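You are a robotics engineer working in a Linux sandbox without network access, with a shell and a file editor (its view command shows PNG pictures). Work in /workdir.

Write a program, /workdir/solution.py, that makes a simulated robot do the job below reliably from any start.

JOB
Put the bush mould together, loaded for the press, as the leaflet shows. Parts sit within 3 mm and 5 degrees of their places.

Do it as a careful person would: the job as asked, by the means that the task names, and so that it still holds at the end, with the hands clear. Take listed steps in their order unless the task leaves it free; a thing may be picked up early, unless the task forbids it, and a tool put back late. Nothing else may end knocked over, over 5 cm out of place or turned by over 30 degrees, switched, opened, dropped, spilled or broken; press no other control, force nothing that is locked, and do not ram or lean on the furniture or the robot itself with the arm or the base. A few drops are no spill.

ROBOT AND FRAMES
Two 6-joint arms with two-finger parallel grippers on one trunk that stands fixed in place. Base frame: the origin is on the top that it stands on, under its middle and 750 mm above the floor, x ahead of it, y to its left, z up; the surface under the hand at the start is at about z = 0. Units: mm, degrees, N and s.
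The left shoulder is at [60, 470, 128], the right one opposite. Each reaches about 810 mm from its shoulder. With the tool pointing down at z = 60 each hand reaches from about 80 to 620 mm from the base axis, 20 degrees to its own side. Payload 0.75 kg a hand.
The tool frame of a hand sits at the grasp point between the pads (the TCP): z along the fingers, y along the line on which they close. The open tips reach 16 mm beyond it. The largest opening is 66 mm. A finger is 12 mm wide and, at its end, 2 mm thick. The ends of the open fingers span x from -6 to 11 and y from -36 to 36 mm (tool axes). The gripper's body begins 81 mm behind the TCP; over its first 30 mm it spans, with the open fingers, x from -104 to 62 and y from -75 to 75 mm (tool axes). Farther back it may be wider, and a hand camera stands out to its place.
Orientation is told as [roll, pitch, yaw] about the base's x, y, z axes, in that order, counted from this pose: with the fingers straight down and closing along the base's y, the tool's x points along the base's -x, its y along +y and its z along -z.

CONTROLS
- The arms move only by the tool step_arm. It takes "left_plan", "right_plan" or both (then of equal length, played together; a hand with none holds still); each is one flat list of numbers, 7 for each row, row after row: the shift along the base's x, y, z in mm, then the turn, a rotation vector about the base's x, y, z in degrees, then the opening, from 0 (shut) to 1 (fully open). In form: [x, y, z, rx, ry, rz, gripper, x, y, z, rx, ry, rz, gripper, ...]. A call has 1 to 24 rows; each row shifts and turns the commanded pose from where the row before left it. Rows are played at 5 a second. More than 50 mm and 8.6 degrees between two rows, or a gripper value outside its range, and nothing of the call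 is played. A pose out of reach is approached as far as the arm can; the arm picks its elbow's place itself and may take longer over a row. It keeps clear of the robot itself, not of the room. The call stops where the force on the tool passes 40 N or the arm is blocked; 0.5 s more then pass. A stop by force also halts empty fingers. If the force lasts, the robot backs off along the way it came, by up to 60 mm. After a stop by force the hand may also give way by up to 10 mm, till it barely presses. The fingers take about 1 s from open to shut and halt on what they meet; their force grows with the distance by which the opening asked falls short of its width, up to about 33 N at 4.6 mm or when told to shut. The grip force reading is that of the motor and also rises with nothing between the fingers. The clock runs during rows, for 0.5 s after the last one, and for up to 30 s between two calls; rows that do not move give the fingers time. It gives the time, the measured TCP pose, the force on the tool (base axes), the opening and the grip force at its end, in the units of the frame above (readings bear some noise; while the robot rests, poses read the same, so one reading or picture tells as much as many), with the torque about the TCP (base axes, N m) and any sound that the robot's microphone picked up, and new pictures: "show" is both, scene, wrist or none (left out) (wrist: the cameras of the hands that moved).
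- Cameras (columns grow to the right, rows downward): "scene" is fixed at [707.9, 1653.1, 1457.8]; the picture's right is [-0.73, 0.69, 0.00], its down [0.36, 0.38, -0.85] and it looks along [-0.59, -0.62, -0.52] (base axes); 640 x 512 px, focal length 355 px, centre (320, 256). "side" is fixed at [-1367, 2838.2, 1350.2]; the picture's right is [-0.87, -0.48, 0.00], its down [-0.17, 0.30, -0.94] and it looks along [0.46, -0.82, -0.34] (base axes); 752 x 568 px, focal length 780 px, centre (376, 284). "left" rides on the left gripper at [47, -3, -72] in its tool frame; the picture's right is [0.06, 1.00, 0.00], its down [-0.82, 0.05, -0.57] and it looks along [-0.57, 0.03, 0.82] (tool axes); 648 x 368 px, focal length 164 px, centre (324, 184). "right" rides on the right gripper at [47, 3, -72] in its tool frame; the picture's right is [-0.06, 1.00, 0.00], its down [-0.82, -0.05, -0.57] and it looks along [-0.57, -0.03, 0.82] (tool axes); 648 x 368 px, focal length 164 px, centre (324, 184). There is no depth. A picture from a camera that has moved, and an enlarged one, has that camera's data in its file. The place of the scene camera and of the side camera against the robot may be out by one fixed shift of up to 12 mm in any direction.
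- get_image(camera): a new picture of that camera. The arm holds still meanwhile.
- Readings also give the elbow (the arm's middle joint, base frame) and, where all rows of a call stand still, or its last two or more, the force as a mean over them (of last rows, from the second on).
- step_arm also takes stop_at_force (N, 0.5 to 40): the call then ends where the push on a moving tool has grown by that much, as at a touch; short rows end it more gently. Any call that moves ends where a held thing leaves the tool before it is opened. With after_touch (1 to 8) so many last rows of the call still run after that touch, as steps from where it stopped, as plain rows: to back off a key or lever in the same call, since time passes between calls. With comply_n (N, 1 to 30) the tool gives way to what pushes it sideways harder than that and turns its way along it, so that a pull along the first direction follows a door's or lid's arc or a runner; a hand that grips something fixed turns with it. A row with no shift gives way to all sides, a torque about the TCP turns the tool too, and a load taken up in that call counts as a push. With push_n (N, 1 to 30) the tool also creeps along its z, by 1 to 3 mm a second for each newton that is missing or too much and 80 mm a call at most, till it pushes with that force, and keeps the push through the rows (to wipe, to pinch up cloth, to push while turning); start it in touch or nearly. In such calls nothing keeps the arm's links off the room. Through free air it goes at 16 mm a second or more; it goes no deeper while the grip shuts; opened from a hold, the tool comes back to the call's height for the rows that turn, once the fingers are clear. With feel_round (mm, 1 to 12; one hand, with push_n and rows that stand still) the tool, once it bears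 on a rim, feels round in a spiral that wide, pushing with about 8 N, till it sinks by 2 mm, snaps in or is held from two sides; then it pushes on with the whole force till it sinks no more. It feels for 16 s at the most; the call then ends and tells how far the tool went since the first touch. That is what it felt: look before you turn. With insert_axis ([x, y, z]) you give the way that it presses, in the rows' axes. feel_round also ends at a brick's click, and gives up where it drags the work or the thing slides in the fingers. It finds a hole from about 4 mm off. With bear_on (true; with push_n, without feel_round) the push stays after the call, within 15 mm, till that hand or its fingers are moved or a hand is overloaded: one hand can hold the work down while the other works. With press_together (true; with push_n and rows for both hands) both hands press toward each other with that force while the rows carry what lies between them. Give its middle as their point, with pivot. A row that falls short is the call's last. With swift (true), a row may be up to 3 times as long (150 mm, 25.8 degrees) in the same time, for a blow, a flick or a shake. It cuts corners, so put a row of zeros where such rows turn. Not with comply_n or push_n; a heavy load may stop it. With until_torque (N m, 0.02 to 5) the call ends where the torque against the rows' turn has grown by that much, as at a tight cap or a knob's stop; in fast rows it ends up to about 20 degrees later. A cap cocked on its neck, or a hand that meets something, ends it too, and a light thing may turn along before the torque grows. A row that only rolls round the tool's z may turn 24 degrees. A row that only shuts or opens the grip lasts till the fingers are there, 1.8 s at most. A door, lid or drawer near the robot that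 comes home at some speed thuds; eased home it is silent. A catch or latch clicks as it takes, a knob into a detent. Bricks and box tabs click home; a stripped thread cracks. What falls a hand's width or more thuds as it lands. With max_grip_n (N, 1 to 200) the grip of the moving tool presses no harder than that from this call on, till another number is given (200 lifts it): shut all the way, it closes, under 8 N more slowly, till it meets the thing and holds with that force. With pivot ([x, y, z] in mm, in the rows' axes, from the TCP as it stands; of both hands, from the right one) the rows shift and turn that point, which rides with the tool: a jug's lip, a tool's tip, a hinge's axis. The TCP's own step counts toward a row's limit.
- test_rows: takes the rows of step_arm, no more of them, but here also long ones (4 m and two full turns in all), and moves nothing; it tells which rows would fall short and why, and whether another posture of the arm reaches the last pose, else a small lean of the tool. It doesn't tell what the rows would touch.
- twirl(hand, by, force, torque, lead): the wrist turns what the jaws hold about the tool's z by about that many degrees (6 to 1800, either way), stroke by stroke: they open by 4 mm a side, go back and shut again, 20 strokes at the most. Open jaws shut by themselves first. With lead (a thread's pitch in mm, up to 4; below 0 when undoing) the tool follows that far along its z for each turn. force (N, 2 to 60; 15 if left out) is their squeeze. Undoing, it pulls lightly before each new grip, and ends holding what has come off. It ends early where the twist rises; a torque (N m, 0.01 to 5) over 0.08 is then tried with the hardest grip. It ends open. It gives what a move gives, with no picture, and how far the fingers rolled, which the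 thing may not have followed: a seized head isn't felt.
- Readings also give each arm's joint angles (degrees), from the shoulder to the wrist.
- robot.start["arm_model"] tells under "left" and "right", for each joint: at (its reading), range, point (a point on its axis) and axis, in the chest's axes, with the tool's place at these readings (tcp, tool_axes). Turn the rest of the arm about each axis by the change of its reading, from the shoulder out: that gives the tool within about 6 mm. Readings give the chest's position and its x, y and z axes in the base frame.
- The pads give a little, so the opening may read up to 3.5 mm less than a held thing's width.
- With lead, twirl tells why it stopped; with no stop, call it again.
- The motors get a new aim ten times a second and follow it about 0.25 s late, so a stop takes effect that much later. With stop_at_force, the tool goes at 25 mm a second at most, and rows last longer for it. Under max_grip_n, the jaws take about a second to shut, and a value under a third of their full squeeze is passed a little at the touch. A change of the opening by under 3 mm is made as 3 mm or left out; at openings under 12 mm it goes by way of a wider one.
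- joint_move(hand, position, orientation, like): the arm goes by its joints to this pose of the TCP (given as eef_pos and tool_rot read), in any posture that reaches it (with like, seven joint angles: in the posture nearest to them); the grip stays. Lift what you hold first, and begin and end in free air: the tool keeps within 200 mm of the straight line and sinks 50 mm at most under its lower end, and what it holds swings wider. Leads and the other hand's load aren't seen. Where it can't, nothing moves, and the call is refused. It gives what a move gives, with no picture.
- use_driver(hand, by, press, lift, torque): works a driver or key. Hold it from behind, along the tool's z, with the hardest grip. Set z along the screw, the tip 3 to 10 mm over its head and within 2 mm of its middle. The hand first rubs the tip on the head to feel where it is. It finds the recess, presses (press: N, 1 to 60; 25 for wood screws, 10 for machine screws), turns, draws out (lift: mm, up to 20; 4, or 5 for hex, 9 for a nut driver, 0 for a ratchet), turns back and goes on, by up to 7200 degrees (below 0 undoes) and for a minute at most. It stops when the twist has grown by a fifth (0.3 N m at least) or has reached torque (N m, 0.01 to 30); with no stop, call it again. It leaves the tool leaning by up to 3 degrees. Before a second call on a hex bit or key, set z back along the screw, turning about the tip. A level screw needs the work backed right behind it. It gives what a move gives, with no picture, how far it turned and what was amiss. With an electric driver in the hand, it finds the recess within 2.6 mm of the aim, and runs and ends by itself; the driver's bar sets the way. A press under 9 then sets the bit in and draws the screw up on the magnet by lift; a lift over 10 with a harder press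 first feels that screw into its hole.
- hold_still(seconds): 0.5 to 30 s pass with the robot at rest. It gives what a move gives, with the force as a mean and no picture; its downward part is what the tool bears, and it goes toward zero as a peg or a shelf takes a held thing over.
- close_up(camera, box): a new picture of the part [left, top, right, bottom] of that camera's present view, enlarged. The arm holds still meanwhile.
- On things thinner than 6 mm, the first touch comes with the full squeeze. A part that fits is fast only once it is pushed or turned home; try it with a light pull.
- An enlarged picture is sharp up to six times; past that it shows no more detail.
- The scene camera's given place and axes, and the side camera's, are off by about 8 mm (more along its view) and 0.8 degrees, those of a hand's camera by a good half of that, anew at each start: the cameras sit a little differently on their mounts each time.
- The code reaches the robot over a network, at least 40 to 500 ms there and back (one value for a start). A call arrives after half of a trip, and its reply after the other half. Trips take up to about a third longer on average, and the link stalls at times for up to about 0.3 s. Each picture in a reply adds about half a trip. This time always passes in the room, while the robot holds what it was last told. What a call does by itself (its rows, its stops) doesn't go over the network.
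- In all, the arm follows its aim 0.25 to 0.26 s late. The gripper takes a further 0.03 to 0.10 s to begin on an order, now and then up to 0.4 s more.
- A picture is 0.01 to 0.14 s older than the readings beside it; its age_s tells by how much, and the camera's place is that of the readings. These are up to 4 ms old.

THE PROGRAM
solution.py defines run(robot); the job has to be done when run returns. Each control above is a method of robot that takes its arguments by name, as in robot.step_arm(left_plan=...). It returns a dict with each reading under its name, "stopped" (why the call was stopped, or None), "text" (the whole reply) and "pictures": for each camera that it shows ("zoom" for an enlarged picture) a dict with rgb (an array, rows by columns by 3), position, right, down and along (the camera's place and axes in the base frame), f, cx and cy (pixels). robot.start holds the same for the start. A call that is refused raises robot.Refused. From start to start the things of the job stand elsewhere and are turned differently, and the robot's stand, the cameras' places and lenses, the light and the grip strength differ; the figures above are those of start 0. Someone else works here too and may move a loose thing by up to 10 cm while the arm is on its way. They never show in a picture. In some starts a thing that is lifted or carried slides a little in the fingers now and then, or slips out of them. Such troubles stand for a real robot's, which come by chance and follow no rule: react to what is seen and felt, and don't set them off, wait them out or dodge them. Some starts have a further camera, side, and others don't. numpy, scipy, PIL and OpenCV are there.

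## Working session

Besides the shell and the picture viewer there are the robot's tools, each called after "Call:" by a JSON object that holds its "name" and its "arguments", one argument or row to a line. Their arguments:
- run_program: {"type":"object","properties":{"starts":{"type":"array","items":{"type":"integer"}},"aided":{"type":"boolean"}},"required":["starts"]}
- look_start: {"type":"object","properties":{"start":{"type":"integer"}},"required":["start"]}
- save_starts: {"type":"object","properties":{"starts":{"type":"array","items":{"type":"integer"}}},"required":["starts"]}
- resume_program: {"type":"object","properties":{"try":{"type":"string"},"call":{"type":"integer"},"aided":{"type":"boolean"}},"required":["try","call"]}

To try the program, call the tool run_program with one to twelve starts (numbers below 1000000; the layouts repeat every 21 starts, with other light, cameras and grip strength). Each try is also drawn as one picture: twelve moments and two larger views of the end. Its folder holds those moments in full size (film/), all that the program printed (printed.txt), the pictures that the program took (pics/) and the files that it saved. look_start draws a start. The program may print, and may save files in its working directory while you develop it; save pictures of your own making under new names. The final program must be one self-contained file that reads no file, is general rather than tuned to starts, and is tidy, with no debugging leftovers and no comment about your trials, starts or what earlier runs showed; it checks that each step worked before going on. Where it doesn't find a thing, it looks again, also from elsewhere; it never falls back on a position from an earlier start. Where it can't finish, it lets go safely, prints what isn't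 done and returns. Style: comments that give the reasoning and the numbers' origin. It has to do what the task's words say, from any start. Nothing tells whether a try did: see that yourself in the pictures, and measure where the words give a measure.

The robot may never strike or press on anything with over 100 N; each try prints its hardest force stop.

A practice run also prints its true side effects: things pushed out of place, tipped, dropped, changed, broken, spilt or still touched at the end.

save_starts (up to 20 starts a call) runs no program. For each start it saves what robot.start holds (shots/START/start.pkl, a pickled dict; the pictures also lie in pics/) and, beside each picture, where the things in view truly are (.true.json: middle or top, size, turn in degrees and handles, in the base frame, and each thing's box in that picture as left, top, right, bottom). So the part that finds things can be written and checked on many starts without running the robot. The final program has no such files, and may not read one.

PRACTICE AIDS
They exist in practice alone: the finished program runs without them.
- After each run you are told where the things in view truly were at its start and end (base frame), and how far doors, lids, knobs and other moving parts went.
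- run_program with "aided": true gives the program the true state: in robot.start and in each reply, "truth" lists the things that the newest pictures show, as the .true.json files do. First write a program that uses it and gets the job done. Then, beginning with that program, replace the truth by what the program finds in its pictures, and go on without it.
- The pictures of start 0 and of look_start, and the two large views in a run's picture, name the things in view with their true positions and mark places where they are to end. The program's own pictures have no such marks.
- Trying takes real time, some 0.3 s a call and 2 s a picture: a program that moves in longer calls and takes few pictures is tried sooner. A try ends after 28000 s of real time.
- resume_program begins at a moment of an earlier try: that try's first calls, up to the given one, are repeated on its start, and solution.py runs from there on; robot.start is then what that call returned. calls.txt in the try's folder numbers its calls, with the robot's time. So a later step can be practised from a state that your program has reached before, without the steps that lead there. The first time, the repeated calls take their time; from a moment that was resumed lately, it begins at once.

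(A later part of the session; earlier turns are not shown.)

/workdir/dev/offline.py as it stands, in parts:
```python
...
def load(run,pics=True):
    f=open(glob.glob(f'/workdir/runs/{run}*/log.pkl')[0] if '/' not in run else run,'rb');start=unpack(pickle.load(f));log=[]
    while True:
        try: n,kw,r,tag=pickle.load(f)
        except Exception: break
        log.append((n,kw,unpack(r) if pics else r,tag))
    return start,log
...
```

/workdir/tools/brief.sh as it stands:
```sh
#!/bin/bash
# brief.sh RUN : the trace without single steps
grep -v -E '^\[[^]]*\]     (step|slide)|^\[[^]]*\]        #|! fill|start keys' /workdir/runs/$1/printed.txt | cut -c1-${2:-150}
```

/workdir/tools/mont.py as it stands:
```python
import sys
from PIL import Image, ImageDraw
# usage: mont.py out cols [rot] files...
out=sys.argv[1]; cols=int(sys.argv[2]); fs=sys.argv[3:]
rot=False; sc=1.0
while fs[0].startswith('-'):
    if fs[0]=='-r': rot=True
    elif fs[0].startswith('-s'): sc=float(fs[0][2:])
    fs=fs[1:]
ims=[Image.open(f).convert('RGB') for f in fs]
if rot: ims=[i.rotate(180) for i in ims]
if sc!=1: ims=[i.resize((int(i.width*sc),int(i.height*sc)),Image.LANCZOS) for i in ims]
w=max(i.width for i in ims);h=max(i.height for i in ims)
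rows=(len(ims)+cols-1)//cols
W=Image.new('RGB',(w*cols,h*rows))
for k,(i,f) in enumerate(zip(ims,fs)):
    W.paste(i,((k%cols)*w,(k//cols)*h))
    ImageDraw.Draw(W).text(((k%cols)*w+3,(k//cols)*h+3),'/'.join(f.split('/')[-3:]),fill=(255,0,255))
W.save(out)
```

```bash
cd /workdir; tools/brief.sh 020_start2 170 | sed -n '/PLAN rubber/,$p' | head -120
```

```text
[ 481 1030s] PLAN rubber charge 28.5 left from [302. 181.] ease 19.4/18.9 lean 10 
[ 484 1038s]   look [ 0.1 -0.  -0.1] deg [-0.5 -0.4 -0.3] mm #41 merits 0.83/106
[ 491 1045s]   picked: opening 27.6 off [-0.   0.1  0. ] deg [-0.6  0.  -1.4] mm
[ 493 1053s]   in hand [-0.   0.1  0. ] deg [-0.1  0.1 -0.4] mm
[ 493 1053s]   aim: base [-0.1 -0.6 -0.1] deg [-0.1 -2.3 -0.6] mm #42 merits 0.70/100 0.72/150 0.74/91 [ 63.  34.  65.   5.  71. -35.]
[ 506 1177s]     travel off [ 0.   0.3 -0.3] deg [ 1.6  3.8 -4.9] mm
[ 507 1178s]   SITS rubber charge [ 0.  -0.  -0.6] deg [-2.9  0.9  0. ] mm home 0.71 raised 0.72
[ 509 1182s]   SITS rubber charge [ 0.  -0.  -0.5] deg [-2.8  0.9  0.1] mm home 0.77 raised 0.77
[ 509 1182s]   ! verify the rubber charge sits 3.0 mm and 0.5 degrees off its place 
Trying again: the rubber charge sits 3.0 mm and 0.5 degrees off its place.
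[ 509 1184s]   ! plan neither arm can bring a rubber charge to its place 
Trying again: neither arm can bring a rubber charge to its place.
[ 535 1237s] stock: missing [] [299.8 -35.7] [('pin block', [441, 6, 12]), ('leaflet', [510, -68, 1]), ('leaflet', [486, 676, 0]), ('plunger plate', [448, -330, 12]), ('r
[ 535 1237s] PLAN rubber charge 28.5 right from [298. -78.] ease 17.2/13.2 lean 0 
[ 538 1256s]   look [-0.5  0.1 -0. ] deg [1.6 3.5 5.5] mm #45 merits 0.57/101
[ 544 1262s]   ! pick the fingers stand 0.0 mm apart, so they don't hold the rubber charge 
Trying again: the fingers stand 0.0 mm apart, so they don't hold the rubber charge.
[ 570 1309s] stock: missing [] [299.2 -35.1] [('pin block', [441, 6, 11]), ('leaflet', [511, -69, 0]), ('leaflet', [487, 690, 0]), ('plunger plate', [448, -330, 11]), ('r
[ 570 1310s] PLAN rubber charge 28.5 left from [505. 202.] ease 18.4/20.7 lean 30 
[ 572 1322s]   look [ 0.  -0.  -0.3] deg [-0.5 -0.1 -0.1] mm #46 merits 0.83/106
[ 579 1328s]   picked: opening 27.6 off [-0.1 -0.5  0. ] deg [-2.1  0.  -2.1] mm
[ 582 1340s]   in hand [ 0.1  0.1 -0. ] deg [-0.4  0.1 -0.1] mm
[ 582 1340s]   aim: base [-0.3  0.5  0.1] deg [ 0.6 -1.2 -0.2] mm #47 merits 0.69/98 0.65/180 0.73/118 [ 58.  23.  88.  22.  45. -50.]
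[ 589 1356s]     travel off [-0.7  0.6 -0.4] deg [-0.7  3.6 -9. ] mm
[ 590 1357s]   SITS rubber charge [ 0.2  0.1 -0. ] deg [ 2.9  0.3 25.4] mm home 0.31 raised 0.71
[ 592 1361s]   SITS rubber charge [2.7 0.8 0. ] deg [ 0.2  1.9 19.9] mm home 0.28 raised 0.48
[ 592 1361s]   ! verify the rubber charge sits 20.0 mm and 2.9 degrees off its place 
Trying again: the rubber charge sits 20.0 mm and 2.9 degrees off its place.
[ 592 1361s] PLAN rubber charge 28.5 right from [299. -64.] ease 21.1/21.1 lean 0 
[ 594 1365s]   look [-0.2  0.1 -0.2] deg [-1.2 -1.1 -4.9] mm #50 merits 0.51/96
[ 600 1378s]   picked: opening 27.8 off [ 0.2 -0.5  0.1] deg [-1.3 -0.  -2.4] mm
[ 602 1385s]   in hand [-0.3  0.6  0.1] deg [-2.1 -0.   2.9] mm
[ 602 1385s]   aim: base [0.  0.3 0. ] deg [ 0.6  0.8 -0.7] mm #51 merits 0.61/95 0.72/145 0.70/98 [ 60.  27.  76.  -2.  80. -26.]
[ 615 1426s]   SITS rubber charge [-1.4 -0.   0.1] deg [ 3.2  0.1 26.4] mm home 0.24 raised 0.66
[ 617 1429s]   SITS rubber charge [ 3.2  2.3 -0.5] deg [ 0.4  0.3 23. ] mm home 0.14 raised 0.55
[ 617 1429s]   ! verify the rubber charge sits 23.0 mm and 4.0 degrees off its place 
Trying again: the rubber charge sits 23.0 mm and 4.0 degrees off its place.
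[ 617 1429s] PLAN rubber charge 28.5 right from [297. -64.] ease 20.9/21.1 lean 0 
[ 620 1437s]   look [0.2 0.1 0.7] deg [-1.5  3.5  0.6] mm #54 merits 0.63/96
[ 626 1442s]   ! pick the fingers stand 0.0 mm apart, so they don't hold the rubber charge 
Trying again: the fingers stand 0.0 mm apart, so they don't hold the rubber charge.
[ 652 1495s] stock: missing ['rubber charge'] [299.  -35.5] [('pin block', [441, 6, 10]), ('leaflet', [510, -68, 2]), ('plunger plate', [449, -331, 11]), ('rubber charge'
[ 677 1562s] stock: missing ['rubber charge'] [299.2 -35.7] [('pin block', [441, 6, 11]), ('leaflet', [508, -68, 3]), ('leaflet', [486, 686, 1]), ('plunger plate', [448, 
[ 702 1645s] stock: missing ['rubber charge'] [299.2 -35.5] [('pin block', [441, 6, 11]), ('leaflet', [509, -68, 3]), ('leaflet', [725, 341, 0]), ('plunger plate', [448, 
[ 702 1645s]   ! plan no rubber charge is in sight 
Trying again: no rubber charge is in sight.
[ 716 1671s]     travel off [-0.6  0.6 -0.3] deg [ 0.2  2.  -5.9] mm
[ 727 1700s] stock: missing ['rubber charge'] [299.  -35.5] [('pin block', [441, 6, 10]), ('leaflet', [510, -68, 1]), ('plunger plate', [449, -331, 11]), ('rubber charge'
[ 752 1757s] stock: missing ['rubber charge'] [299.1 -35.6] [('pin block', [440, 6, 11]), ('leaflet', [508, -68, 3]), ('leaflet', [486, 687, 1]), ('plunger plate', [449, 
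[ 777 1839s] stock: missing ['rubber charge'] [299.2 -35.4] [('pin block', [441, 6, 11]), ('leaflet', [508, -68, 3]), ('leaflet', [486, 687, 1]), ('plunger plate', [448, 
[ 777 1839s]   ! plan no rubber charge is in sight 
Stopping, as no rubber charge is in sight. Not in the mould: rubber charge, rubber charge, plunger plate.
[ 780 1856s] end
```

```bash
cd /workdir; for s in 5 7 12 14 8 1 2 3; do echo "== $s"; grep -E '^Trying|^The .* stopped|RELAY|stock' runs/020_start$s/printed.txt | cut -c1-170 | head -20; done
```

```text
== 5
[  66  206s] stock: missing [] [256.7  15.6] [('pin block', [391, 26, 11]), ('leaflet', [470, 25, 3]), ('leaflet', [447, 729, 0]), ('cavity plate', [102, -189, 13]), ('po
Trying again: the left arm was stopped: stopped in row 5 (left hand): the held thing left the tool; the commanded pose is now the measured one.
Trying again: the fingers stand 0.0 mm apart, so they don't hold the inner tube.
[ 263  514s] stock: missing [] [256.4  15.7] [('pin block', [390, 26, 10]), ('leaflet', [470, 26, 2]), ('cavity plate', [102, -189, 13]), ('pot plate', [243, -270, 10]), 
Trying again: the inner tube isn't where it was.
[ 313  630s] stock: missing [] [256.9  16.2] [('pin block', [391, 26, 11]), ('leaflet', [470, 26, 1]), ('leaflet', [447, 730, 0]), ('cavity plate', [102, -189, 12]), ('po
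[ 510 1264s] PLAN rubber charge -28.5 left from [ 40. 321.] ease 19.6/20.4 lean -24 RELAY
== 7
[  66  208s] stock: missing [] [298.8  19.5] [('pin block', [407, -16, 11]), ('leaflet', [495, 680, 0]), ('leaflet', [501, -50, 2]), ('cavity plate', [63, -145, 12]), ('p
Trying again: the fingers met something on their way down to the guide pin.
[ 122  312s] stock: missing [] [298.6  19.3] [('pin block', [406, -16, 11]), ('leaflet', [503, -51, 1]), ('cavity plate', [63, -145, 12]), ('pot plate', [308, -291, 11]),
Trying again: the outer shell can't reach its place as it sits in the hand.
== 12
[  66  208s] stock: missing [] [291.7  21.1] [('pin block', [448, 25, 10]), ('leaflet', [510, 29, 4]), ('leaflet', [500, 720, 0]), ('cavity plate', [237, -229, 13]), ('po
The guide pin stopped 25 mm above its place.
== 14
[  66  199s] stock: missing [] [237.7  18.9] [('pin block', [363, 20, 11]), ('leaflet', [467, -26, 1]), ('leaflet', [438, 718, 0]), ('cavity plate', [192, -231, 13]), ('p
Trying again: the cavity plate isn't where it was.
[ 307  582s] stock: missing [] [237.4  19. ] [('pin block', [363, 19, 10]), ('leaflet', [466, -26, 2]), ('cavity plate', [171, -278, 12]), ('pot plate', [295, -227, 10]),
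== 8
[  66  209s] stock: missing [] [296.9 -32. ] [('pin block', [439, -32, 11]), ('leaflet', [521, -72, 2]), ('leaflet', [499, 678, 0]), ('cavity plate', [118, -243, 13]), ('
== 1
[  66  172s] stock: missing [] [286.7 -30.9] [('pin block', [412, -32, 11]), ('leaflet', [507, -77, 2]), ('leaflet', [496, 680, 0]), ('cavity plate', [85, -205, 14]), ('p
Trying again: the pot plate isn't where it was.
[ 414  887s] stock: missing [] [286.7 -31.3] [('pin block', [411, -31, 11]), ('leaflet', [508, -77, 1]), ('pot plate', [272, -271, 10]), ('plunger plate', [432, -278, 10]
== 2
[  66  199s] stock: missing [] [299.3 -35.8] [('pin block', [439, 6, 11]), ('leaflet', [509, -68, 2]), ('cavity plate', [175, -190, 13]), ('pot plate', [333, -305, 11]), 
The cavity plate stopped 40 mm above its place.
Trying again: the right arm was stopped: stopped in row 15 (right hand): the held thing left the tool; the commanded pose is now the measured one.
Trying again: the fingers stand 0.0 mm apart, so they don't hold the outer shell.
[ 372  699s] stock: missing [] [299.3 -35.3] [('pin block', [441, 6, 10]), ('leaflet', [510, -68, 2]), ('pot plate', [333, -305, 10]), ('plunger plate', [449, -331, 11]),
Trying again: the rubber charge sits 3.0 mm and 0.5 degrees off its place.
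Trying again: neither arm can bring a rubber charge to its place.
[ 535 1237s] stock: missing [] [299.8 -35.7] [('pin block', [441, 6, 12]), ('leaflet', [510, -68, 1]), ('leaflet', [486, 676, 0]), ('plunger plate', [448, -330, 12]), ('r
Trying again: the fingers stand 0.0 mm apart, so they don't hold the rubber charge.
[ 570 1309s] stock: missing [] [299.2 -35.1] [('pin block', [441, 6, 11]), ('leaflet', [511, -69, 0]), ('leaflet', [487, 690, 0]), ('plunger plate', [448, -330, 11]), ('r
Trying again: the rubber charge sits 20.0 mm and 2.9 degrees off its place.
Trying again: the rubber charge sits 23.0 mm and 4.0 degrees off its place.
Trying again: the fingers stand 0.0 mm apart, so they don't hold the rubber charge.
[ 652 1495s] stock: missing ['rubber charge'] [299.  -35.5] [('pin block', [441, 6, 10]), ('leaflet', [510, -68, 2]), ('plunger plate', [449, -331, 11]), ('rubber charge'
[ 677 1562s] stock: missing ['rubber charge'] [299.2 -35.7] [('pin block', [441, 6, 11]), ('leaflet', [508, -68, 3]), ('leaflet', [486, 686, 1]), ('plunger plate', [448, 
[ 702 1645s] stock: missing ['rubber charge'] [299.2 -35.5] [('pin block', [441, 6, 11]), ('leaflet', [509, -68, 3]), ('leaflet', [725, 341, 0]), ('plunger plate', [448, 
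Trying again: no rubber charge is in sight.
[ 727 1700s] stock: missing ['rubber charge'] [299.  -35.5] [('pin block', [441, 6, 10]), ('leaflet', [510, -68, 1]), ('plunger plate', [449, -331, 11]), ('rubber charge'
[ 752 1757s] stock: missing ['rubber charge'] [299.1 -35.6] [('pin block', [440, 6, 11]), ('leaflet', [508, -68, 3]), ('leaflet', [486, 687, 1]), ('plunger plate', [449, 
[ 777 1839s] stock: missing ['rubber charge'] [299.2 -35.4] [('pin block', [441, 6, 11]), ('leaflet', [508, -68, 3]), ('leaflet', [486, 687, 1]), ('plunger plate', [448, 
== 3
[  66  204s] stock: missing [] [307.2 -40.8] [('pin block', [415, -32, 11]), ('leaflet', [508, -51, -1]), ('leaflet', [498, 679, 0]), ('cavity plate', [129, -224, 13]), (
Trying again: the fingers met something on their way down to the guide pin.
[ 126  324s] stock: missing [] [306.8 -41. ] [('pin block', [415, -32, 10]), ('leaflet', [506, -50, 2]), ('cavity plate', [129, -224, 13]), ('pot plate', [337, -406, 10])
The outer shell stopped 25 mm above its place.
```

```bash
cd /workdir; grep -n -E '^\[ (49[3-9]|50[0-9]) ' runs/020_start2/printed.txt | cut -c1-170; echo; grep -E '^\[ +(7[0-9]|8[0-9]|9[0-9]) ' runs/020_start7/printed.txt | cut -c1-170 | head -50
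```

```text
331:[ 493 1053s]   in hand [-0.   0.1  0. ] deg [-0.1  0.1 -0.4] mm
332:[ 493 1053s]   aim: base [-0.1 -0.6 -0.1] deg [-0.1 -2.3 -0.6] mm #42 merits 0.70/100 0.72/150 0.74/91 [ 63.  34.  65.   5.  71. -35.]
333:[ 495 1059s]     step off 1.29 z 89.1 [0.1 0.1 0.1] deg [0.7 1.1 0. ] mm F [ 0.  -1.1  2. ] 
334:[ 496 1060s]     step off 1.20 z 81.5 [ 0.3 -0.3  0.1] deg [-1.  -0.8 -4.6] mm F [ 1.9 -3.3  1.1] 
335:[ 497 1065s]     step off 0.94 z 80.5 [ 0.6 -0.3 -0.2] deg [-0.9  0.1 -5.6] mm F [-0.4 -1.8  0.8] 
336:[ 498 1071s]     step off 0.73 z 80.9 [ 0.6 -0.3 -0.3] deg [-0.8 -0.1 -5.2] mm F [-5.3 10.9 -1. ] 
337:[ 499 1075s]     step off 1.09 z 80.2 [ 0.6 -0.7  0.3] deg [ 0.8 -0.1 -5.9] mm F [ 1.6 -5.2  3.8] 
338:[ 500 1083s]     step off 1.07 z 80.3 [0.6 0.1 0. ] deg [-0.8  0.5 -5.8] mm F [-1.8  4.3 -0.9] 
339:[ 501 1088s]     step off 0.60 z 80.2 [ 0.4 -0.4  0. ] deg [ 0.2 -0.7 -5.9] mm F [ 2.7 -3.2  1.4] 
340:[ 502 1091s]     step off 0.11 z 79.0 [ 0.5 -0.4  0. ] deg [-0.2 -0.2 -7.1] mm F [ 4.7 -8.7  4.6] 
341:[ 506 1177s]     travel off [ 0.   0.3 -0.3] deg [ 1.6  3.8 -4.9] mm
342:[ 507 1178s]   SITS rubber charge [ 0.  -0.  -0.6] deg [-2.9  0.9  0. ] mm home 0.71 raised 0.72
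343:[ 507 1178s]        #43 merits 0.70/468 0.80/282 0.71/101
344:[ 509 1182s]   SITS rubber charge [ 0.  -0.  -0.5] deg [-2.8  0.9  0.1] mm home 0.77 raised 0.77
345:[ 509 1182s]        #44 merits 0.64/462 0.66/295 0.77/96
346:[ 509 1182s]   ! verify the rubber charge sits 3.0 mm and 0.5 degrees off its place 
347:[ 509 1182s]   ! fill the rubber charge sits 3.0 mm and 0.5 degrees off its place 
349:[ 509 1184s]   ! plan neither arm can bring a rubber charge to its place 
350:[ 509 1184s]   ! fill neither arm can bring a rubber charge to its place 

[  71  229s]     step off 1.88 z 114.7 [ 0.2 -0.   0.1] deg [ 1.1 -1.6 -0.7] mm F [ 1.2 -0.8  2.3] 
[  72  229s]     step off 1.44 z 112.8 [0.1 0.2 0.1] deg [ 0.6 -1.3  0.4] mm F [0.1 0.  2.1] 
[  74  231s]     step off 1.87 z 84.6 [-0.3  0.1 -0.1] deg [-1.4  1.3 -3.6] mm F [-2.6 -2.5  0.5] 
[  75  232s]     step off 0.42 z 84.5 [-0.7 -0.2 -0.1] deg [-0.5  0.2 -3.8] mm F [1.6 2.  1.5] 
[  76  233s]   picked: opening 15.0 off [-0.6 -0.4 -0.1] deg [-0.5  0.4 -3.9] mm
[  78  238s]   in hand [ 0.4 -0.1  0. ] deg [-0.1 -0.3  0.2] mm
[  78  238s]   aim: base [-0.3  0.   0. ] deg [-0.2  0.3 -0.2] mm #1 merits 0.62/105 0.72/139 0.73/139 [60. 23. 78.  1. 78.  4.]
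[  80  241s]     step off 0.75 z 108.0 [-0.1  0.2 -0.2] deg [-0.5  0.1  0.2] mm F [-0.2 -0.7  0.9] 
[  81  242s]     step off 0.42 z 104.3 [-0.  -0.  -0.1] deg [-0.4 -0.  -0.6] mm F [-0.1  0.1  1.3] 
[  82  243s]     step off 0.57 z 100.1 [-0.  -0.1  0.2] deg [ 0.1 -0.5  0.3] mm F [-0.5 -0.9  2.4] (0,)
[  83  244s]     step off 0.26 z 98.2 [ 0.1 -0.   0.1] deg [-0.   0.1  0.5] mm F [0.  1.5 1.2] (np.int64(0),)
[  83  244s]   enter: True
[  84  246s]     slide z 88.8 [-0.1 -0.   0.1] deg [0.6 0.3 0.6] mm F [ 0.2 -0.1  2.2] (0,)
[  85  247s]     slide z 85.9 [-0.1 -0.1  0.1] deg [ 0.4 -0.1 -0. ] mm F [ 0.6 -0.1  2.2] (0,)
[  85  247s]   lower: True [-0.1 -0.1  0.1] deg [ 0.4 -0.1 -0. ] mm F [ 0.6 -0.1  2.2]
[  90  253s]   SITS guide pin [-0.3  0.   0. ] deg [-0.   0.6  0.6] mm home 0.71 raised 0.72
[  90  253s]        #2 merits 0.72/308 0.73/308 0.71/95
[  90  253s] PLAN guide pin -86.0 left from [400.  87.] ease 20.9/21.2 lean 0 
[  93  258s]   look [ 0.2 -0.  -0. ] deg [-0.1  0.8  0.7] mm #3 merits 0.65/103
[  95  260s]     step off 0.50 z 112.7 [ 0.  0. -0.] deg [ 0.3  0.4 -2.6] mm F [ 3.3 -4.3  1.5] 
[  96  261s]     step off 0.81 z 112.6 [-0.2  0.3  0. ] deg [-0.7 -0.1  0.3] mm F [-1.7  0.9 -1. ] 
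[  97  261s]   ! pick the fingers met something on their way down to the guide pin 
[  97  261s]   ! fill the fingers met something on their way down to the guide pin 
```

```bash
cd /workdir; grep -E '^\[ +(6[6-9]|7[0-9]|8[0-9]|9[0-9]|10[0-9]) ' runs/020_start3/printed.txt | cut -c1-170 | head -60; cat dev/calls.py
```

```text
[  66  204s] stock: missing [] [307.2 -40.8] [('pin block', [415, -32, 11]), ('leaflet', [508, -51, -1]), ('leaflet', [498, 679, 0]), ('cavity plate', [129, -224, 13]), (
[  66  206s] PLAN guide pin 86.0 right from [ 415. -135.] ease 21.2/21.2 lean 0 
[  69  222s]   look [-0.2  0.1 -0. ] deg [ 0.4 -0.1 -0.2] mm #0 merits 0.66/103
[  71  226s]     step off 1.16 z 112.9 [-0.  -0.1  0.1] deg [ 0.2 -1.1 -2.7] mm F [1.3 2.  2.6] 
[  72  227s]     step off 1.00 z 112.5 [ 0.3  0.3 -0. ] deg [-0.9 -0.2 -0.1] mm F [-0.9  0.1  1.3] 
[  74  228s]     step off 0.56 z 90.0 [-0.1  0.2  0. ] deg [0.2 0.6 1.4] mm F [1.5 0.2 2. ] 
[  75  229s]     step off 0.53 z 88.1 [-0.   0.2  0. ] deg [-0.1  0.5 -0.4] mm F [1.2 1.  1.5] 
[  76  231s]   picked: opening 15.1 off [ 0.  -0.1  0. ] deg [ 0.1 -0.  -0.6] mm
[  78  235s]   in hand [0.  0.4 0. ] deg [ 0.2 -0.2 -0.3] mm
[  78  235s]   aim: base [0.1 0.  0.2] deg [ 0.   0.5 -0.8] mm #1 merits 0.66/108 0.71/128 0.72/128 [51. 17. 87.  4. 75. -2.]
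[  80  239s]     step off 1.13 z 109.5 [ 0.1  0.1 -0. ] deg [-0.8  0.4 -0.1] mm F [-0.7  1.2  1.3] 
[  81  240s]     step off 0.79 z 105.8 [-0.1  0.1 -0. ] deg [ 0.5 -0.6 -0.8] mm F [0.3 0.6 1. ] 
[  82  241s]     step off 0.88 z 105.4 [0.1 0.4 0.1] deg [-0.3  0.  -1.2] mm F [0.6 0.8 1.3] 
[  83  242s]     step off 0.74 z 105.1 [-0.   0.4 -0.2] deg [ 0.  -0.5 -1.5] mm F [-1.6 -2.5 -0.7] 
[  84  243s]     step off 0.51 z 103.7 [-0.   0.1  0.4] deg [ 0.4 -0.3 -2.9] mm F [-0.7  0.4  0.4] 
[  85  245s]     step off 0.39 z 103.2 [ 0.3  0.2 -0.2] deg [ 0.7 -0.2  2. ] mm F [-1.3 -0.4  5.2] (0,)
[  86  246s]     step off 0.32 z 98.7 [ 0.2  0.5 -0.2] deg [ 0.5 -0.5 -2.1] mm F [0.7 0.7 2.2] (np.int64(4),)
[  86  246s]   enter: True
[  87  248s]     slide z 91.2 [-0.  0. -0.] deg [0.1 0.5 2.5] mm F [0.2 0.2 1.4] (0,)
[  88  249s]     slide z 90.3 [-0. -0. -0.] deg [0.1 0.5 2.7] mm F [-0.9 -0.9  2.3] (0,)
[  89  251s]     slide z 88.8 [ 0.1  0.  -0.1] deg [0.2 0.1 1.1] mm F [-0.2  1.5 10.3] (4,)
[  89  251s]   lower: True [ 0.1  0.  -0.1] deg [ 0.5 -0.2  1.1] mm F [-0.2  1.5 10.3]
[  94  258s]   SITS guide pin [-0.2 -0.   0. ] deg [-0.3  0.4  0.5] mm home 0.69 raised 0.70
[  94  258s]        #2 merits 0.66/333 0.67/332 0.69/94
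[  94  258s] PLAN guide pin -86.0 left from [415.  72.] ease 20.3/21.3 lean 0 
[  96  263s]     travel off [-0.5 -0.3 -0.2] deg [-3.7 -2.5  8.7] mm
[  97  264s]   look [ 0.1  0.1 -0. ] deg [ 0.6  0.  -0.8] mm #3 merits 0.67/103
[  99  266s]     step off 0.74 z 113.7 [0.1 0.2 0.4] deg [-0.2  0.7 -1.8] mm F [0.4 0.8 0.3] 
[ 100  267s]     step off 1.08 z 108.3 [ 0.   0.3 -0.1] deg [-0.8  0.6 -4.3] mm F [ 3.2 -4.8  1.6] 
[ 101  268s]   ! pick the fingers met something on their way down to the guide pin 
[ 101  268s]   ! fill the fingers met something on their way down to the guide pin 
from offline import *
start,log=load(sys.argv[1],False);a,b=int(sys.argv[2]),int(sys.argv[3]);last={}
for i,(n,kw,r,tag) in enumerate(log[:b]):
    h='left' if 'left_plan' in kw or kw.get('hand')=='left' else 'right'
    if n in('step_arm','joint_move'):
        p=np.array(r[h+'_eef_pos']);q=np.array(r[h+'_joint angles'])[JOINTS]
        if i>=a:
            rows=np.reshape(kw.get(h+'_plan',[0]*7),(-1,7))
            print(i+1,h[0],'rows',len(rows),'cmd',rows[:,:3].sum(0).round(1),'went',(p-last[h][0]).round(1),'dq',(q-last[h][1]).round(1),'F',r[h+'_contact_force'],'open',r[h+'_opening'],r['stopped'] or '')
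        last[h]=p,q
    elif i>=a: print(i+1,n)
```

```bash
cd /workdir/dev; python3 calls.py 020_start7 92 100; python3 calls.py 020_start3 95 104; python3 calls.py 020_start2 493 507
```

```text
93 close_up
94 l rows 6 cmd [  0.2   6.4 -12.5] went [ -0.1   3.2 -10.9] dq [-0.3 -0.5  2.9  0.1 -2.4 -0.8] F [2.6, -3.8, 2.9] open 26.0 
95 l rows 3 cmd [-0.2 -0.6 -3.4] went [ 0.2 -0.2 -5.9] dq [ 0.   0.   1.1  0.  -1.3  0.4] F [3.3, -4.3, 1.5] open 26.0 
96 l rows 3 cmd [-0.3 -0.3 -0.6] went [-1.1 -0.5 -0.1] dq [0.  0.  0.1 0.3 0.  0. ] F [-1.7, 0.9, -1.0] open 26.0 
97 l rows 4 cmd [ -1.3  -2.2 -21.8] went [  1.2  -0.6 -16.5] dq [ 0.   0.3  2.6 -0.1 -3.4  0.3] F [1.3, -1.7, 3.3] open 26.0 
98 l rows 17 cmd [-38.7  45.7 118.3] went [-37.9  43.4 108.8] dq [  4.7 -29.5  28.1 -13.1 -19.8  35.3] F [5.0, -7.7, 1.4] open 65.9 
99 close_up
100 close_up
96 l rows 17 cmd [ 186.9 -313.1  -72.4] went [ 184.6 -311.   -74.7] dq [ 21.6  70.5 -72.9   0.2   2.  -25. ] F [-2.1, 3.6, -0.2] open 26.0 
97 close_up
98 l rows 6 cmd [  6.5   4.1 -23.6] went [  6.3   1.8 -22.1] dq [-0.6  0.8  2.9 -0.3 -3.5 -0.4] F [2.1, -1.4, 2.6] open 26.0 
99 l rows 3 cmd [-2.5 -0.1 -5.2] went [-2.2  1.  -7. ] dq [ 0.   0.   1.3  0.3 -0.7  0.4] F [0.4, 0.8, 0.3] open 26.0 
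100 l rows 3 cmd [ 0.3 -0.6 -1.3] went [-0.7  0.  -5.5] dq [ 0.   0.   1.   0.1 -1.  -0.5] F [3.2, -4.8, 1.6] open 26.0 
101 l rows 4 cmd [  0.2  -1.8 -17.7] went [  2.3  -1.3 -11.5] dq [ 0.1  0.2  1.8 -0.2 -2.6  0. ] F [0.9, -1.6, 3.3] open 26.0 
102 l rows 19 cmd [-53.7  62.4 112.8] went [-52.7  60.4 103.8] dq [  4.9 -34.9  37.5 -13.3 -24.1  30.9] F [4.6, -4.7, 1.4] open 66.1 
103 close_up
104 close_up
494 l rows 13 cmd [ -2.4 -51.4  -9.5] went [ -4.3 -50.8 -10.7] dq [  2.6  11.6 -18.7  -0.2   6.3   3.1] F [0.5, -2.4, 2.0] open 27.6 
495 l rows 3 cmd [-0.2 -0.9 -5.4] went [ 0.6  0.2 -5.2] dq [ 0.   0.3  0.6 -0.2 -0.7  0. ] F [0.0, -1.1, 2.0] open 27.6 
496 l rows 3 cmd [-0.7 -1.  -3. ] went [-1.8 -1.8 -7.6] dq [ 0.4  0.5  0.5 -0.5 -1.   0.4] F [1.9, -3.3, 1.1] open 27.6 
497 l rows 3 cmd [ 0.1  1.9 -0.8] went [ 0.2  0.8 -1.1] dq [ 0.   0.   0.1 -0.1  0.2 -0.3] F [-0.4, -1.8, 0.8] open 27.6 
498 l rows 3 cmd [ 1.2 -1.4  0.3] went [ 0.2 -0.3  0.4] dq [ 0.   0.1 -0.2 -0.1  0.2 -0.1] F [-5.3, 10.9, -1.0] open 27.6 
499 l rows 3 cmd [ 0.6 -0.2  0.1] went [ 1.4  0.1 -0.7] dq [ 0.   0.   0.1 -0.4 -0.4  0.6] F [1.6, -5.2, 3.8] open 27.6 
500 l rows 3 cmd [-3.3  0.7 -0.3] went [-1.3  0.5  0.1] dq [-0.1  0.   0.   0.8  0.4 -0.4] F [-1.8, 4.3, -0.9] open 27.6 
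501 l rows 3 cmd [ 1.9 -1.5  0.4] went [ 0.7 -1.1 -0.1] dq [ 0.   0.   0.  -0.3 -0.5  0. ] F [2.7, -3.2, 1.4] open 27.6 
502 l rows 3 cmd [-0.7  1.4 -0.4] went [-0.3  0.5 -1.3] dq [ 0.1  0.   0.2 -0.1  0.   0.1] F [4.7, -8.7, 4.6] open 27.6 
503 l rows 3 cmd [0. 0. 0.] went [0.  0.1 0. ] dq [ 0.   0.   0.   0.   0.  -0.1] F [-1.2, 1.8, -0.4] open 27.8 
504 l rows 4 cmd [ 0.8 -1.9 43.4] went [-0.4  0.7 17.7] dq [ 0.  -0.1 -3.2  0.   3.7  0.4] F [1.4, -2.9, -7.6] open 27.6 
505 l rows 23 cmd [-56.3 453.6  91.3] went [-54.7 447.9 125.8] dq [-36.4 -77.5  75.8  -3.6  10.   57.9] F [3.1, -2.8, 3.2] open 38.5 
506 r rows 21 cmd [ 66.  328.  -32.4] went [ 65.3 325.5 -37.7] dq [  33.2   55.2  -54.5    0.5   -0.7 -107.3] F [-3.8, -7.3, -3.2] open 65.8 
507 close_up
```

```bash
cd /workdir/dev; cat offline.py st.py; python3 - <<'E'
from offline import *
start,log=load('020_start1',False)
for n,kw,r,t in log[-12:]:
    if r.get('truth'): print(n, r['truth'][:3]); break
E
ls ../runs/020_start1; grep -h 'SITS rubber' ../runs/020_*/printed.txt
```

```text
# load the sources as one module for offline work
import glob,pickle,sys,time,os
_src=''.join(open(f).read() for f in sorted(glob.glob('/workdir/src/[0-8]*.py')))
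exec(compile(_src,'/workdir/dev/_all.py','exec'))
open('/workdir/dev/_all.py','w').write(_src)
np.set_printoptions(precision=2,suppress=True,linewidth=200)
class FakeRobot:
    def __init__(s,start): s.start=start
def tile(ims,cols):
    ims=list(ims)
    while len(ims)%cols: ims.append(np.zeros_like(ims[0]))
    return np.vstack([np.hstack(ims[i:i+cols]) for i in range(0,len(ims),cols)])
def show(ims,cols=3,name='/tmp/v.png'): cv2.imwrite(name,tile(ims,cols)[...,::-1])
def draw(view,shape,T,others=(),im=None,col=None):
    im=view.rgb.copy() if im is None else im
    P,uv,n=view.samples(shape,T,others)
    if len(P)==0: return im
    off,st=view.edge_peaks(uv,n,3);w=(st*np.exp(-.5*off**2)).max(1)
    for p,k in zip(uv,w):
        if 0<=p[0]<647 and 0<=p[1]<367: cv2.circle(im,(int(round(p[0])),int(round(p[1]))),1,col or ((0,255,0) if k>.4 else (255,0,0)),-1)
    return im
def label(im,t): cv2.putText(im,t,(4,16),0,.5,(255,0,255),1,cv2.LINE_AA);return im
def unpack(r):
    if r.get('pictures'):
        r['pictures']={k:dict(v,rgb=cv2.imdecode(v['rgb'],1)) for k,v in r['pictures'].items()}
    return r
def load(run,pics=True):
    f=open(glob.glob(f'/workdir/runs/{run}*/log.pkl')[0] if '/' not in run else run,'rb');start=unpack(pickle.load(f));log=[]
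    while True:
        try: n,kw,r,tag=pickle.load(f)
        except Exception: break
        log.append((n,kw,unpack(r) if pics else r,tag))
    return start,log
class Replay:
    class Refused(Exception): pass
    def __init__(s,run): s.start,s.log=load(run);s.i=0
    def __getattr__(s,name):
        def call(**kw):
            n,k,r,tag=s.log[s.i]
            if n!=name: raise RuntimeError(f'replay diverged at {s.i}: {name} vs {n}')
            s.i+=1;s.last=r;return r
        return call
def views_of(run,errors=None):
    """all views of a log: list of (index, tag, view); arms calibrated from the untagged pictures"""
    start,log=load(run);rb=FakeRobot(start);arms={n:Arm(rb,n) for n in('left','right')};V=[]
    for i,(n,kw,r,tag) in enumerate(log):
        if 'left_eef_pos' in r:
            for a in arms.values():
                if a.name+'_plan' in kw or kw.get('hand')==a.name: a.read(r)
        elif n in('close_up','get_image'):
            v=View(arms[kw['camera']],list(r['pictures'].values())[0]);v.truth=r.get('truth');V.append((i,tag,v))
    cache=f'/workdir/dev/cal_{run}.pkl'
    if not os.path.exists(cache):
        B=None;S=[];F=[]
        for i,tag,v in V:
            if tag: break
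            v.update()
            if v.f<170: 
                m=best(fit(BASE.shape,T,[v],ROUGH,6) for T in candidates(BASE.shape,BASE.rest,np.pi,[v],*BENCH,4));guess=m.T
                if B is None and m.merit()>.55: B=flat(*m.T[:2,3],12,yaw_of(m.T))
                continue
            if v.free.mean()<.75 and abs(v.centre[0]-324)<30 and v.centre[1]>100 and v.centre[1]<270:
                sh=fingertips_shape(v.opening)
                m=best(fit(sh,v.tool@pose(p=d),[v],np.r_[[0.5*DEG]*3,5,5,5],3,.2,None,v.tool) for d in itertools.product((-4,0,4),(-4,0,4),(-4,4)))
                if m.score>.72: F.append(sighting(v,m));continue
            m=best(fit(BASE.shape,T,[v],ROUGH,k) for T in candidates(BASE.shape,BASE.rest,np.pi,[v],B[:2,3]-30,B[:2,3]+30,2)+[B] for k in(2,5))
            if m.merit()>.6:
                m.T=m.T if m.T[:3,0]@B[:3,0]>0 else m.T@flat(0,0,0,np.pi)
                S.append(sighting(v,m));B=calibrate(list(arms.values()),S,F,B)
        B=calibrate(list(arms.values()),S,F,B);print(run,len(S),len(F))
        pickle.dump((B,[a.errors for a in arms.values()]),open(cache,'wb'))
    B,E=pickle.load(open(cache,'rb'))
    for a,e in zip(arms.values(),E): a.set_errors(e)
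    for _,_,v in V: v.update()
    return start,log,arms,B,V
# offline access to a run's saved states and views
from offline import *
exec(open('/workdir/dev/trace.py').read()[open('/workdir/dev/trace.py').read().index('KINDS = '):].split('def _save')[0])
def job_at(run,call): return load_state(None,pickle.load(open('/workdir/runs/%s/states/%04d.pkl'%(run,call),'rb')))
def calls_of(run): return sorted(int(f[-8:-4]) for f in glob.glob('/workdir/runs/%s/states/*.pkl'%run))
_logs={}
def views_between(run,job,a,b):
    if run not in _logs: _logs[run]=load(run,False)[1]
    arms={x.name:x for x in job.arms};V=[]
    for i,(n,kw,r,tag) in enumerate(_logs[run][:b]):
        if 'left_eef_pos' in r:
            for x in job.arms:
                if x.name+'_plan' in kw or kw.get('hand')==x.name: x.read(r)
        elif n in('close_up','get_image') and i+1>=a:
            v=View(arms[kw['camera']],list(unpack(dict(r))['pictures'].values())[0]);v.call=i+1;v.truth=r.get('truth');V.append(v)
    return V
step_arm [{'name': 'mould base', 'centre': [290.0, 20.0, 12.0], 'size': [220.0, 90.0, 24.0], 'yaw': -90.0, 'tilt': 0, 'foot_top_z': [0.0, 24.0]}, {'name': 'guide pin', 'centre': [289.0, -66.0, 51.0], 'size': [16.0, 16.0, 87.0], 'yaw': -112.0, 'tilt': 1, 'foot_top_z': [7.0, 94.0]}, {'name': 'guide pin', 'centre': [289.0, 106.0, 51.0], 'size': [16.0, 16.0, 87.0], 'yaw': -56.0, 'tilt': 2, 'foot_top_z': [7.0, 94.0]}]
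ann
calls.txt
film
film.png
log.pkl
pics
printed.txt
solution.py
states
[ 460 1015s]   SITS rubber charge [ 0.4  0.9 -0.3] deg [ 2.9  0.8 12.7] mm home 0.62 raised 0.72
[ 463 1022s]   SITS rubber charge [-0.  -0.  -0.4] deg [ 0.4 -0.4  0.1] mm home 0.83 raised 0.83
[ 482 1062s]   SITS rubber charge [ 0.  -0.  -0.8] deg [ 0.1  0.4 -0.1] mm home 0.82 raised 0.82
[ 493 1144s]   SITS rubber charge [-0.   0.   0.2] deg [0.  0.7 0. ] mm home 0.74 raised 0.73
[ 515 1204s]   SITS rubber charge [-0.   0.   0.7] deg [-1.4  0.3  0.1] mm home 0.82 raised 0.82
[ 471 1103s]   SITS rubber charge [-0.   0.   0.4] deg [0.1 0.4 0.2] mm home 0.80 raised 0.81
[ 499 1188s]   SITS rubber charge [ 0.   0.  -0.5] deg [-0.7 -0.3 -0. ] mm home 0.82 raised 0.82
[ 507 1178s]   SITS rubber charge [ 0.  -0.  -0.6] deg [-2.9  0.9  0. ] mm home 0.71 raised 0.72
[ 509 1182s]   SITS rubber charge [ 0.  -0.  -0.5] deg [-2.8  0.9  0.1] mm home 0.77 raised 0.77
[ 590 1357s]   SITS rubber charge [ 0.2  0.1 -0. ] deg [ 2.9  0.3 25.4] mm home 0.31 raised 0.71
[ 592 1361s]   SITS rubber charge [2.7 0.8 0. ] deg [ 0.2  1.9 19.9] mm home 0.28 raised 0.48
[ 615 1426s]   SITS rubber charge [-1.4 -0.   0.1] deg [ 3.2  0.1 26.4] mm home 0.24 raised 0.66
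[ 617 1429s]   SITS rubber charge [ 3.2  2.3 -0.5] deg [ 0.4  0.3 23. ] mm home 0.14 raised 0.55
[ 500 1244s]   SITS rubber charge [ 0.  -0.  -0.3] deg [-0.1  0.1 -0.1] mm home 0.82 raised 0.82
[ 522 1333s]   SITS rubber charge [-1.1  1.5 -0.5] deg [-1.7  1.6 20.1] mm home 0.49 raised 0.62
[ 525 1342s]   SITS rubber charge [ 0.1 -0.   0.3] deg [-0.6 -0.2 -0.2] mm home 0.81 raised 0.82
[ 510 1263s]   SITS rubber charge [-0.   0.   0.5] deg [0.4 0.4 0.1] mm home 0.81 raised 0.81
[ 548 1378s]   SITS rubber charge [ 0.3  0.  -0.4] deg [-0.5  0.3  1.7] mm home 0.76 raised 0.81
[ 498 1086s]   SITS rubber charge [ 1.1 -0.9 -0. ] deg [1.6 0.4 8. ] mm home 0.60 raised 0.73
[ 500 1091s]   SITS rubber charge [-0.   0.   0.2] deg [ 0.2 -0.4 -0. ] mm home 0.75 raised 0.76
[ 527 1200s]   SITS rubber charge [-0.   0.   0.1] deg [0.5 0.2 0.1] mm home 0.82 raised 0.82
[ 459 1247s]   SITS rubber charge [ 0.  -0.   0.1] deg [ 0.4 -0.1 -0.1] mm home 0.82 raised 0.82
[ 478 1295s]   SITS rubber charge [ 0.4 -0.1 -0.1] deg [-0.6  0.3  9.8] mm home 0.57 raised 0.69
[ 480 1299s]   SITS rubber charge [ 0.  -0.   0.1] deg [ 0.  -0.3  0.1] mm home 0.77 raised 0.78
```

```bash
cd /workdir; sed -i "s#glob.glob(f'/workdir/runs/{run}\*/log.pkl')\[0\]#sorted(glob.glob(f'/workdir/runs/{run}*/log.pkl'),key=len)[0]#" dev/offline.py; ls runs/020_start1/ann | tail -9; ls runs/020_start3/ann | tail -9;  ls runs/020_start7/ann | tail -10; ls runs/020_start8/ann | tail -9
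python3 tools/mont.py /tmp/v.png 2 runs/020_start1/ann/04[23]_verify* runs/020_start3/ann/04[67]_verify* runs/020_start7/ann/04[45]_verify* runs/020_start8/ann/04[45]_verify*
```

```text
041_aim_rubber_charge.jpg
042_verify_rubber_charge.jpg
043_verify_rubber_charge.jpg
044_look_rubber_charge.jpg
045_aim_rubber_charge.jpg
046_verify_rubber_charge.jpg
047_look_plunger_plate.jpg
048_aim_plunger_plate.jpg
049_verify_plunger_plate.jpg
042_aim_rubber_charge.jpg
043_verify_rubber_charge.jpg
044_look_rubber_charge.jpg
045_aim_rubber_charge.jpg
046_verify_rubber_charge.jpg
047_verify_rubber_charge.jpg
048_look_plunger_plate.jpg
049_aim_plunger_plate.jpg
050_verify_plunger_plate.jpg
042_look_rubber_charge.jpg
043_aim_rubber_charge.jpg
044_verify_rubber_charge.jpg
045_verify_rubber_charge.jpg
046_look_rubber_charge.jpg
047_aim_rubber_charge.jpg
048_verify_rubber_charge.jpg
049_look_plunger_plate.jpg
050_aim_plunger_plate.jpg
051_verify_plunger_plate.jpg
040_aim_rubber_charge.jpg
041_verify_rubber_charge.jpg
042_look_rubber_charge.jpg
043_aim_rubber_charge.jpg
044_verify_rubber_charge.jpg
045_verify_rubber_charge.jpg
046_look_plunger_plate.jpg
047_aim_plunger_plate.jpg
048_verify_plunger_plate.jpg
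```

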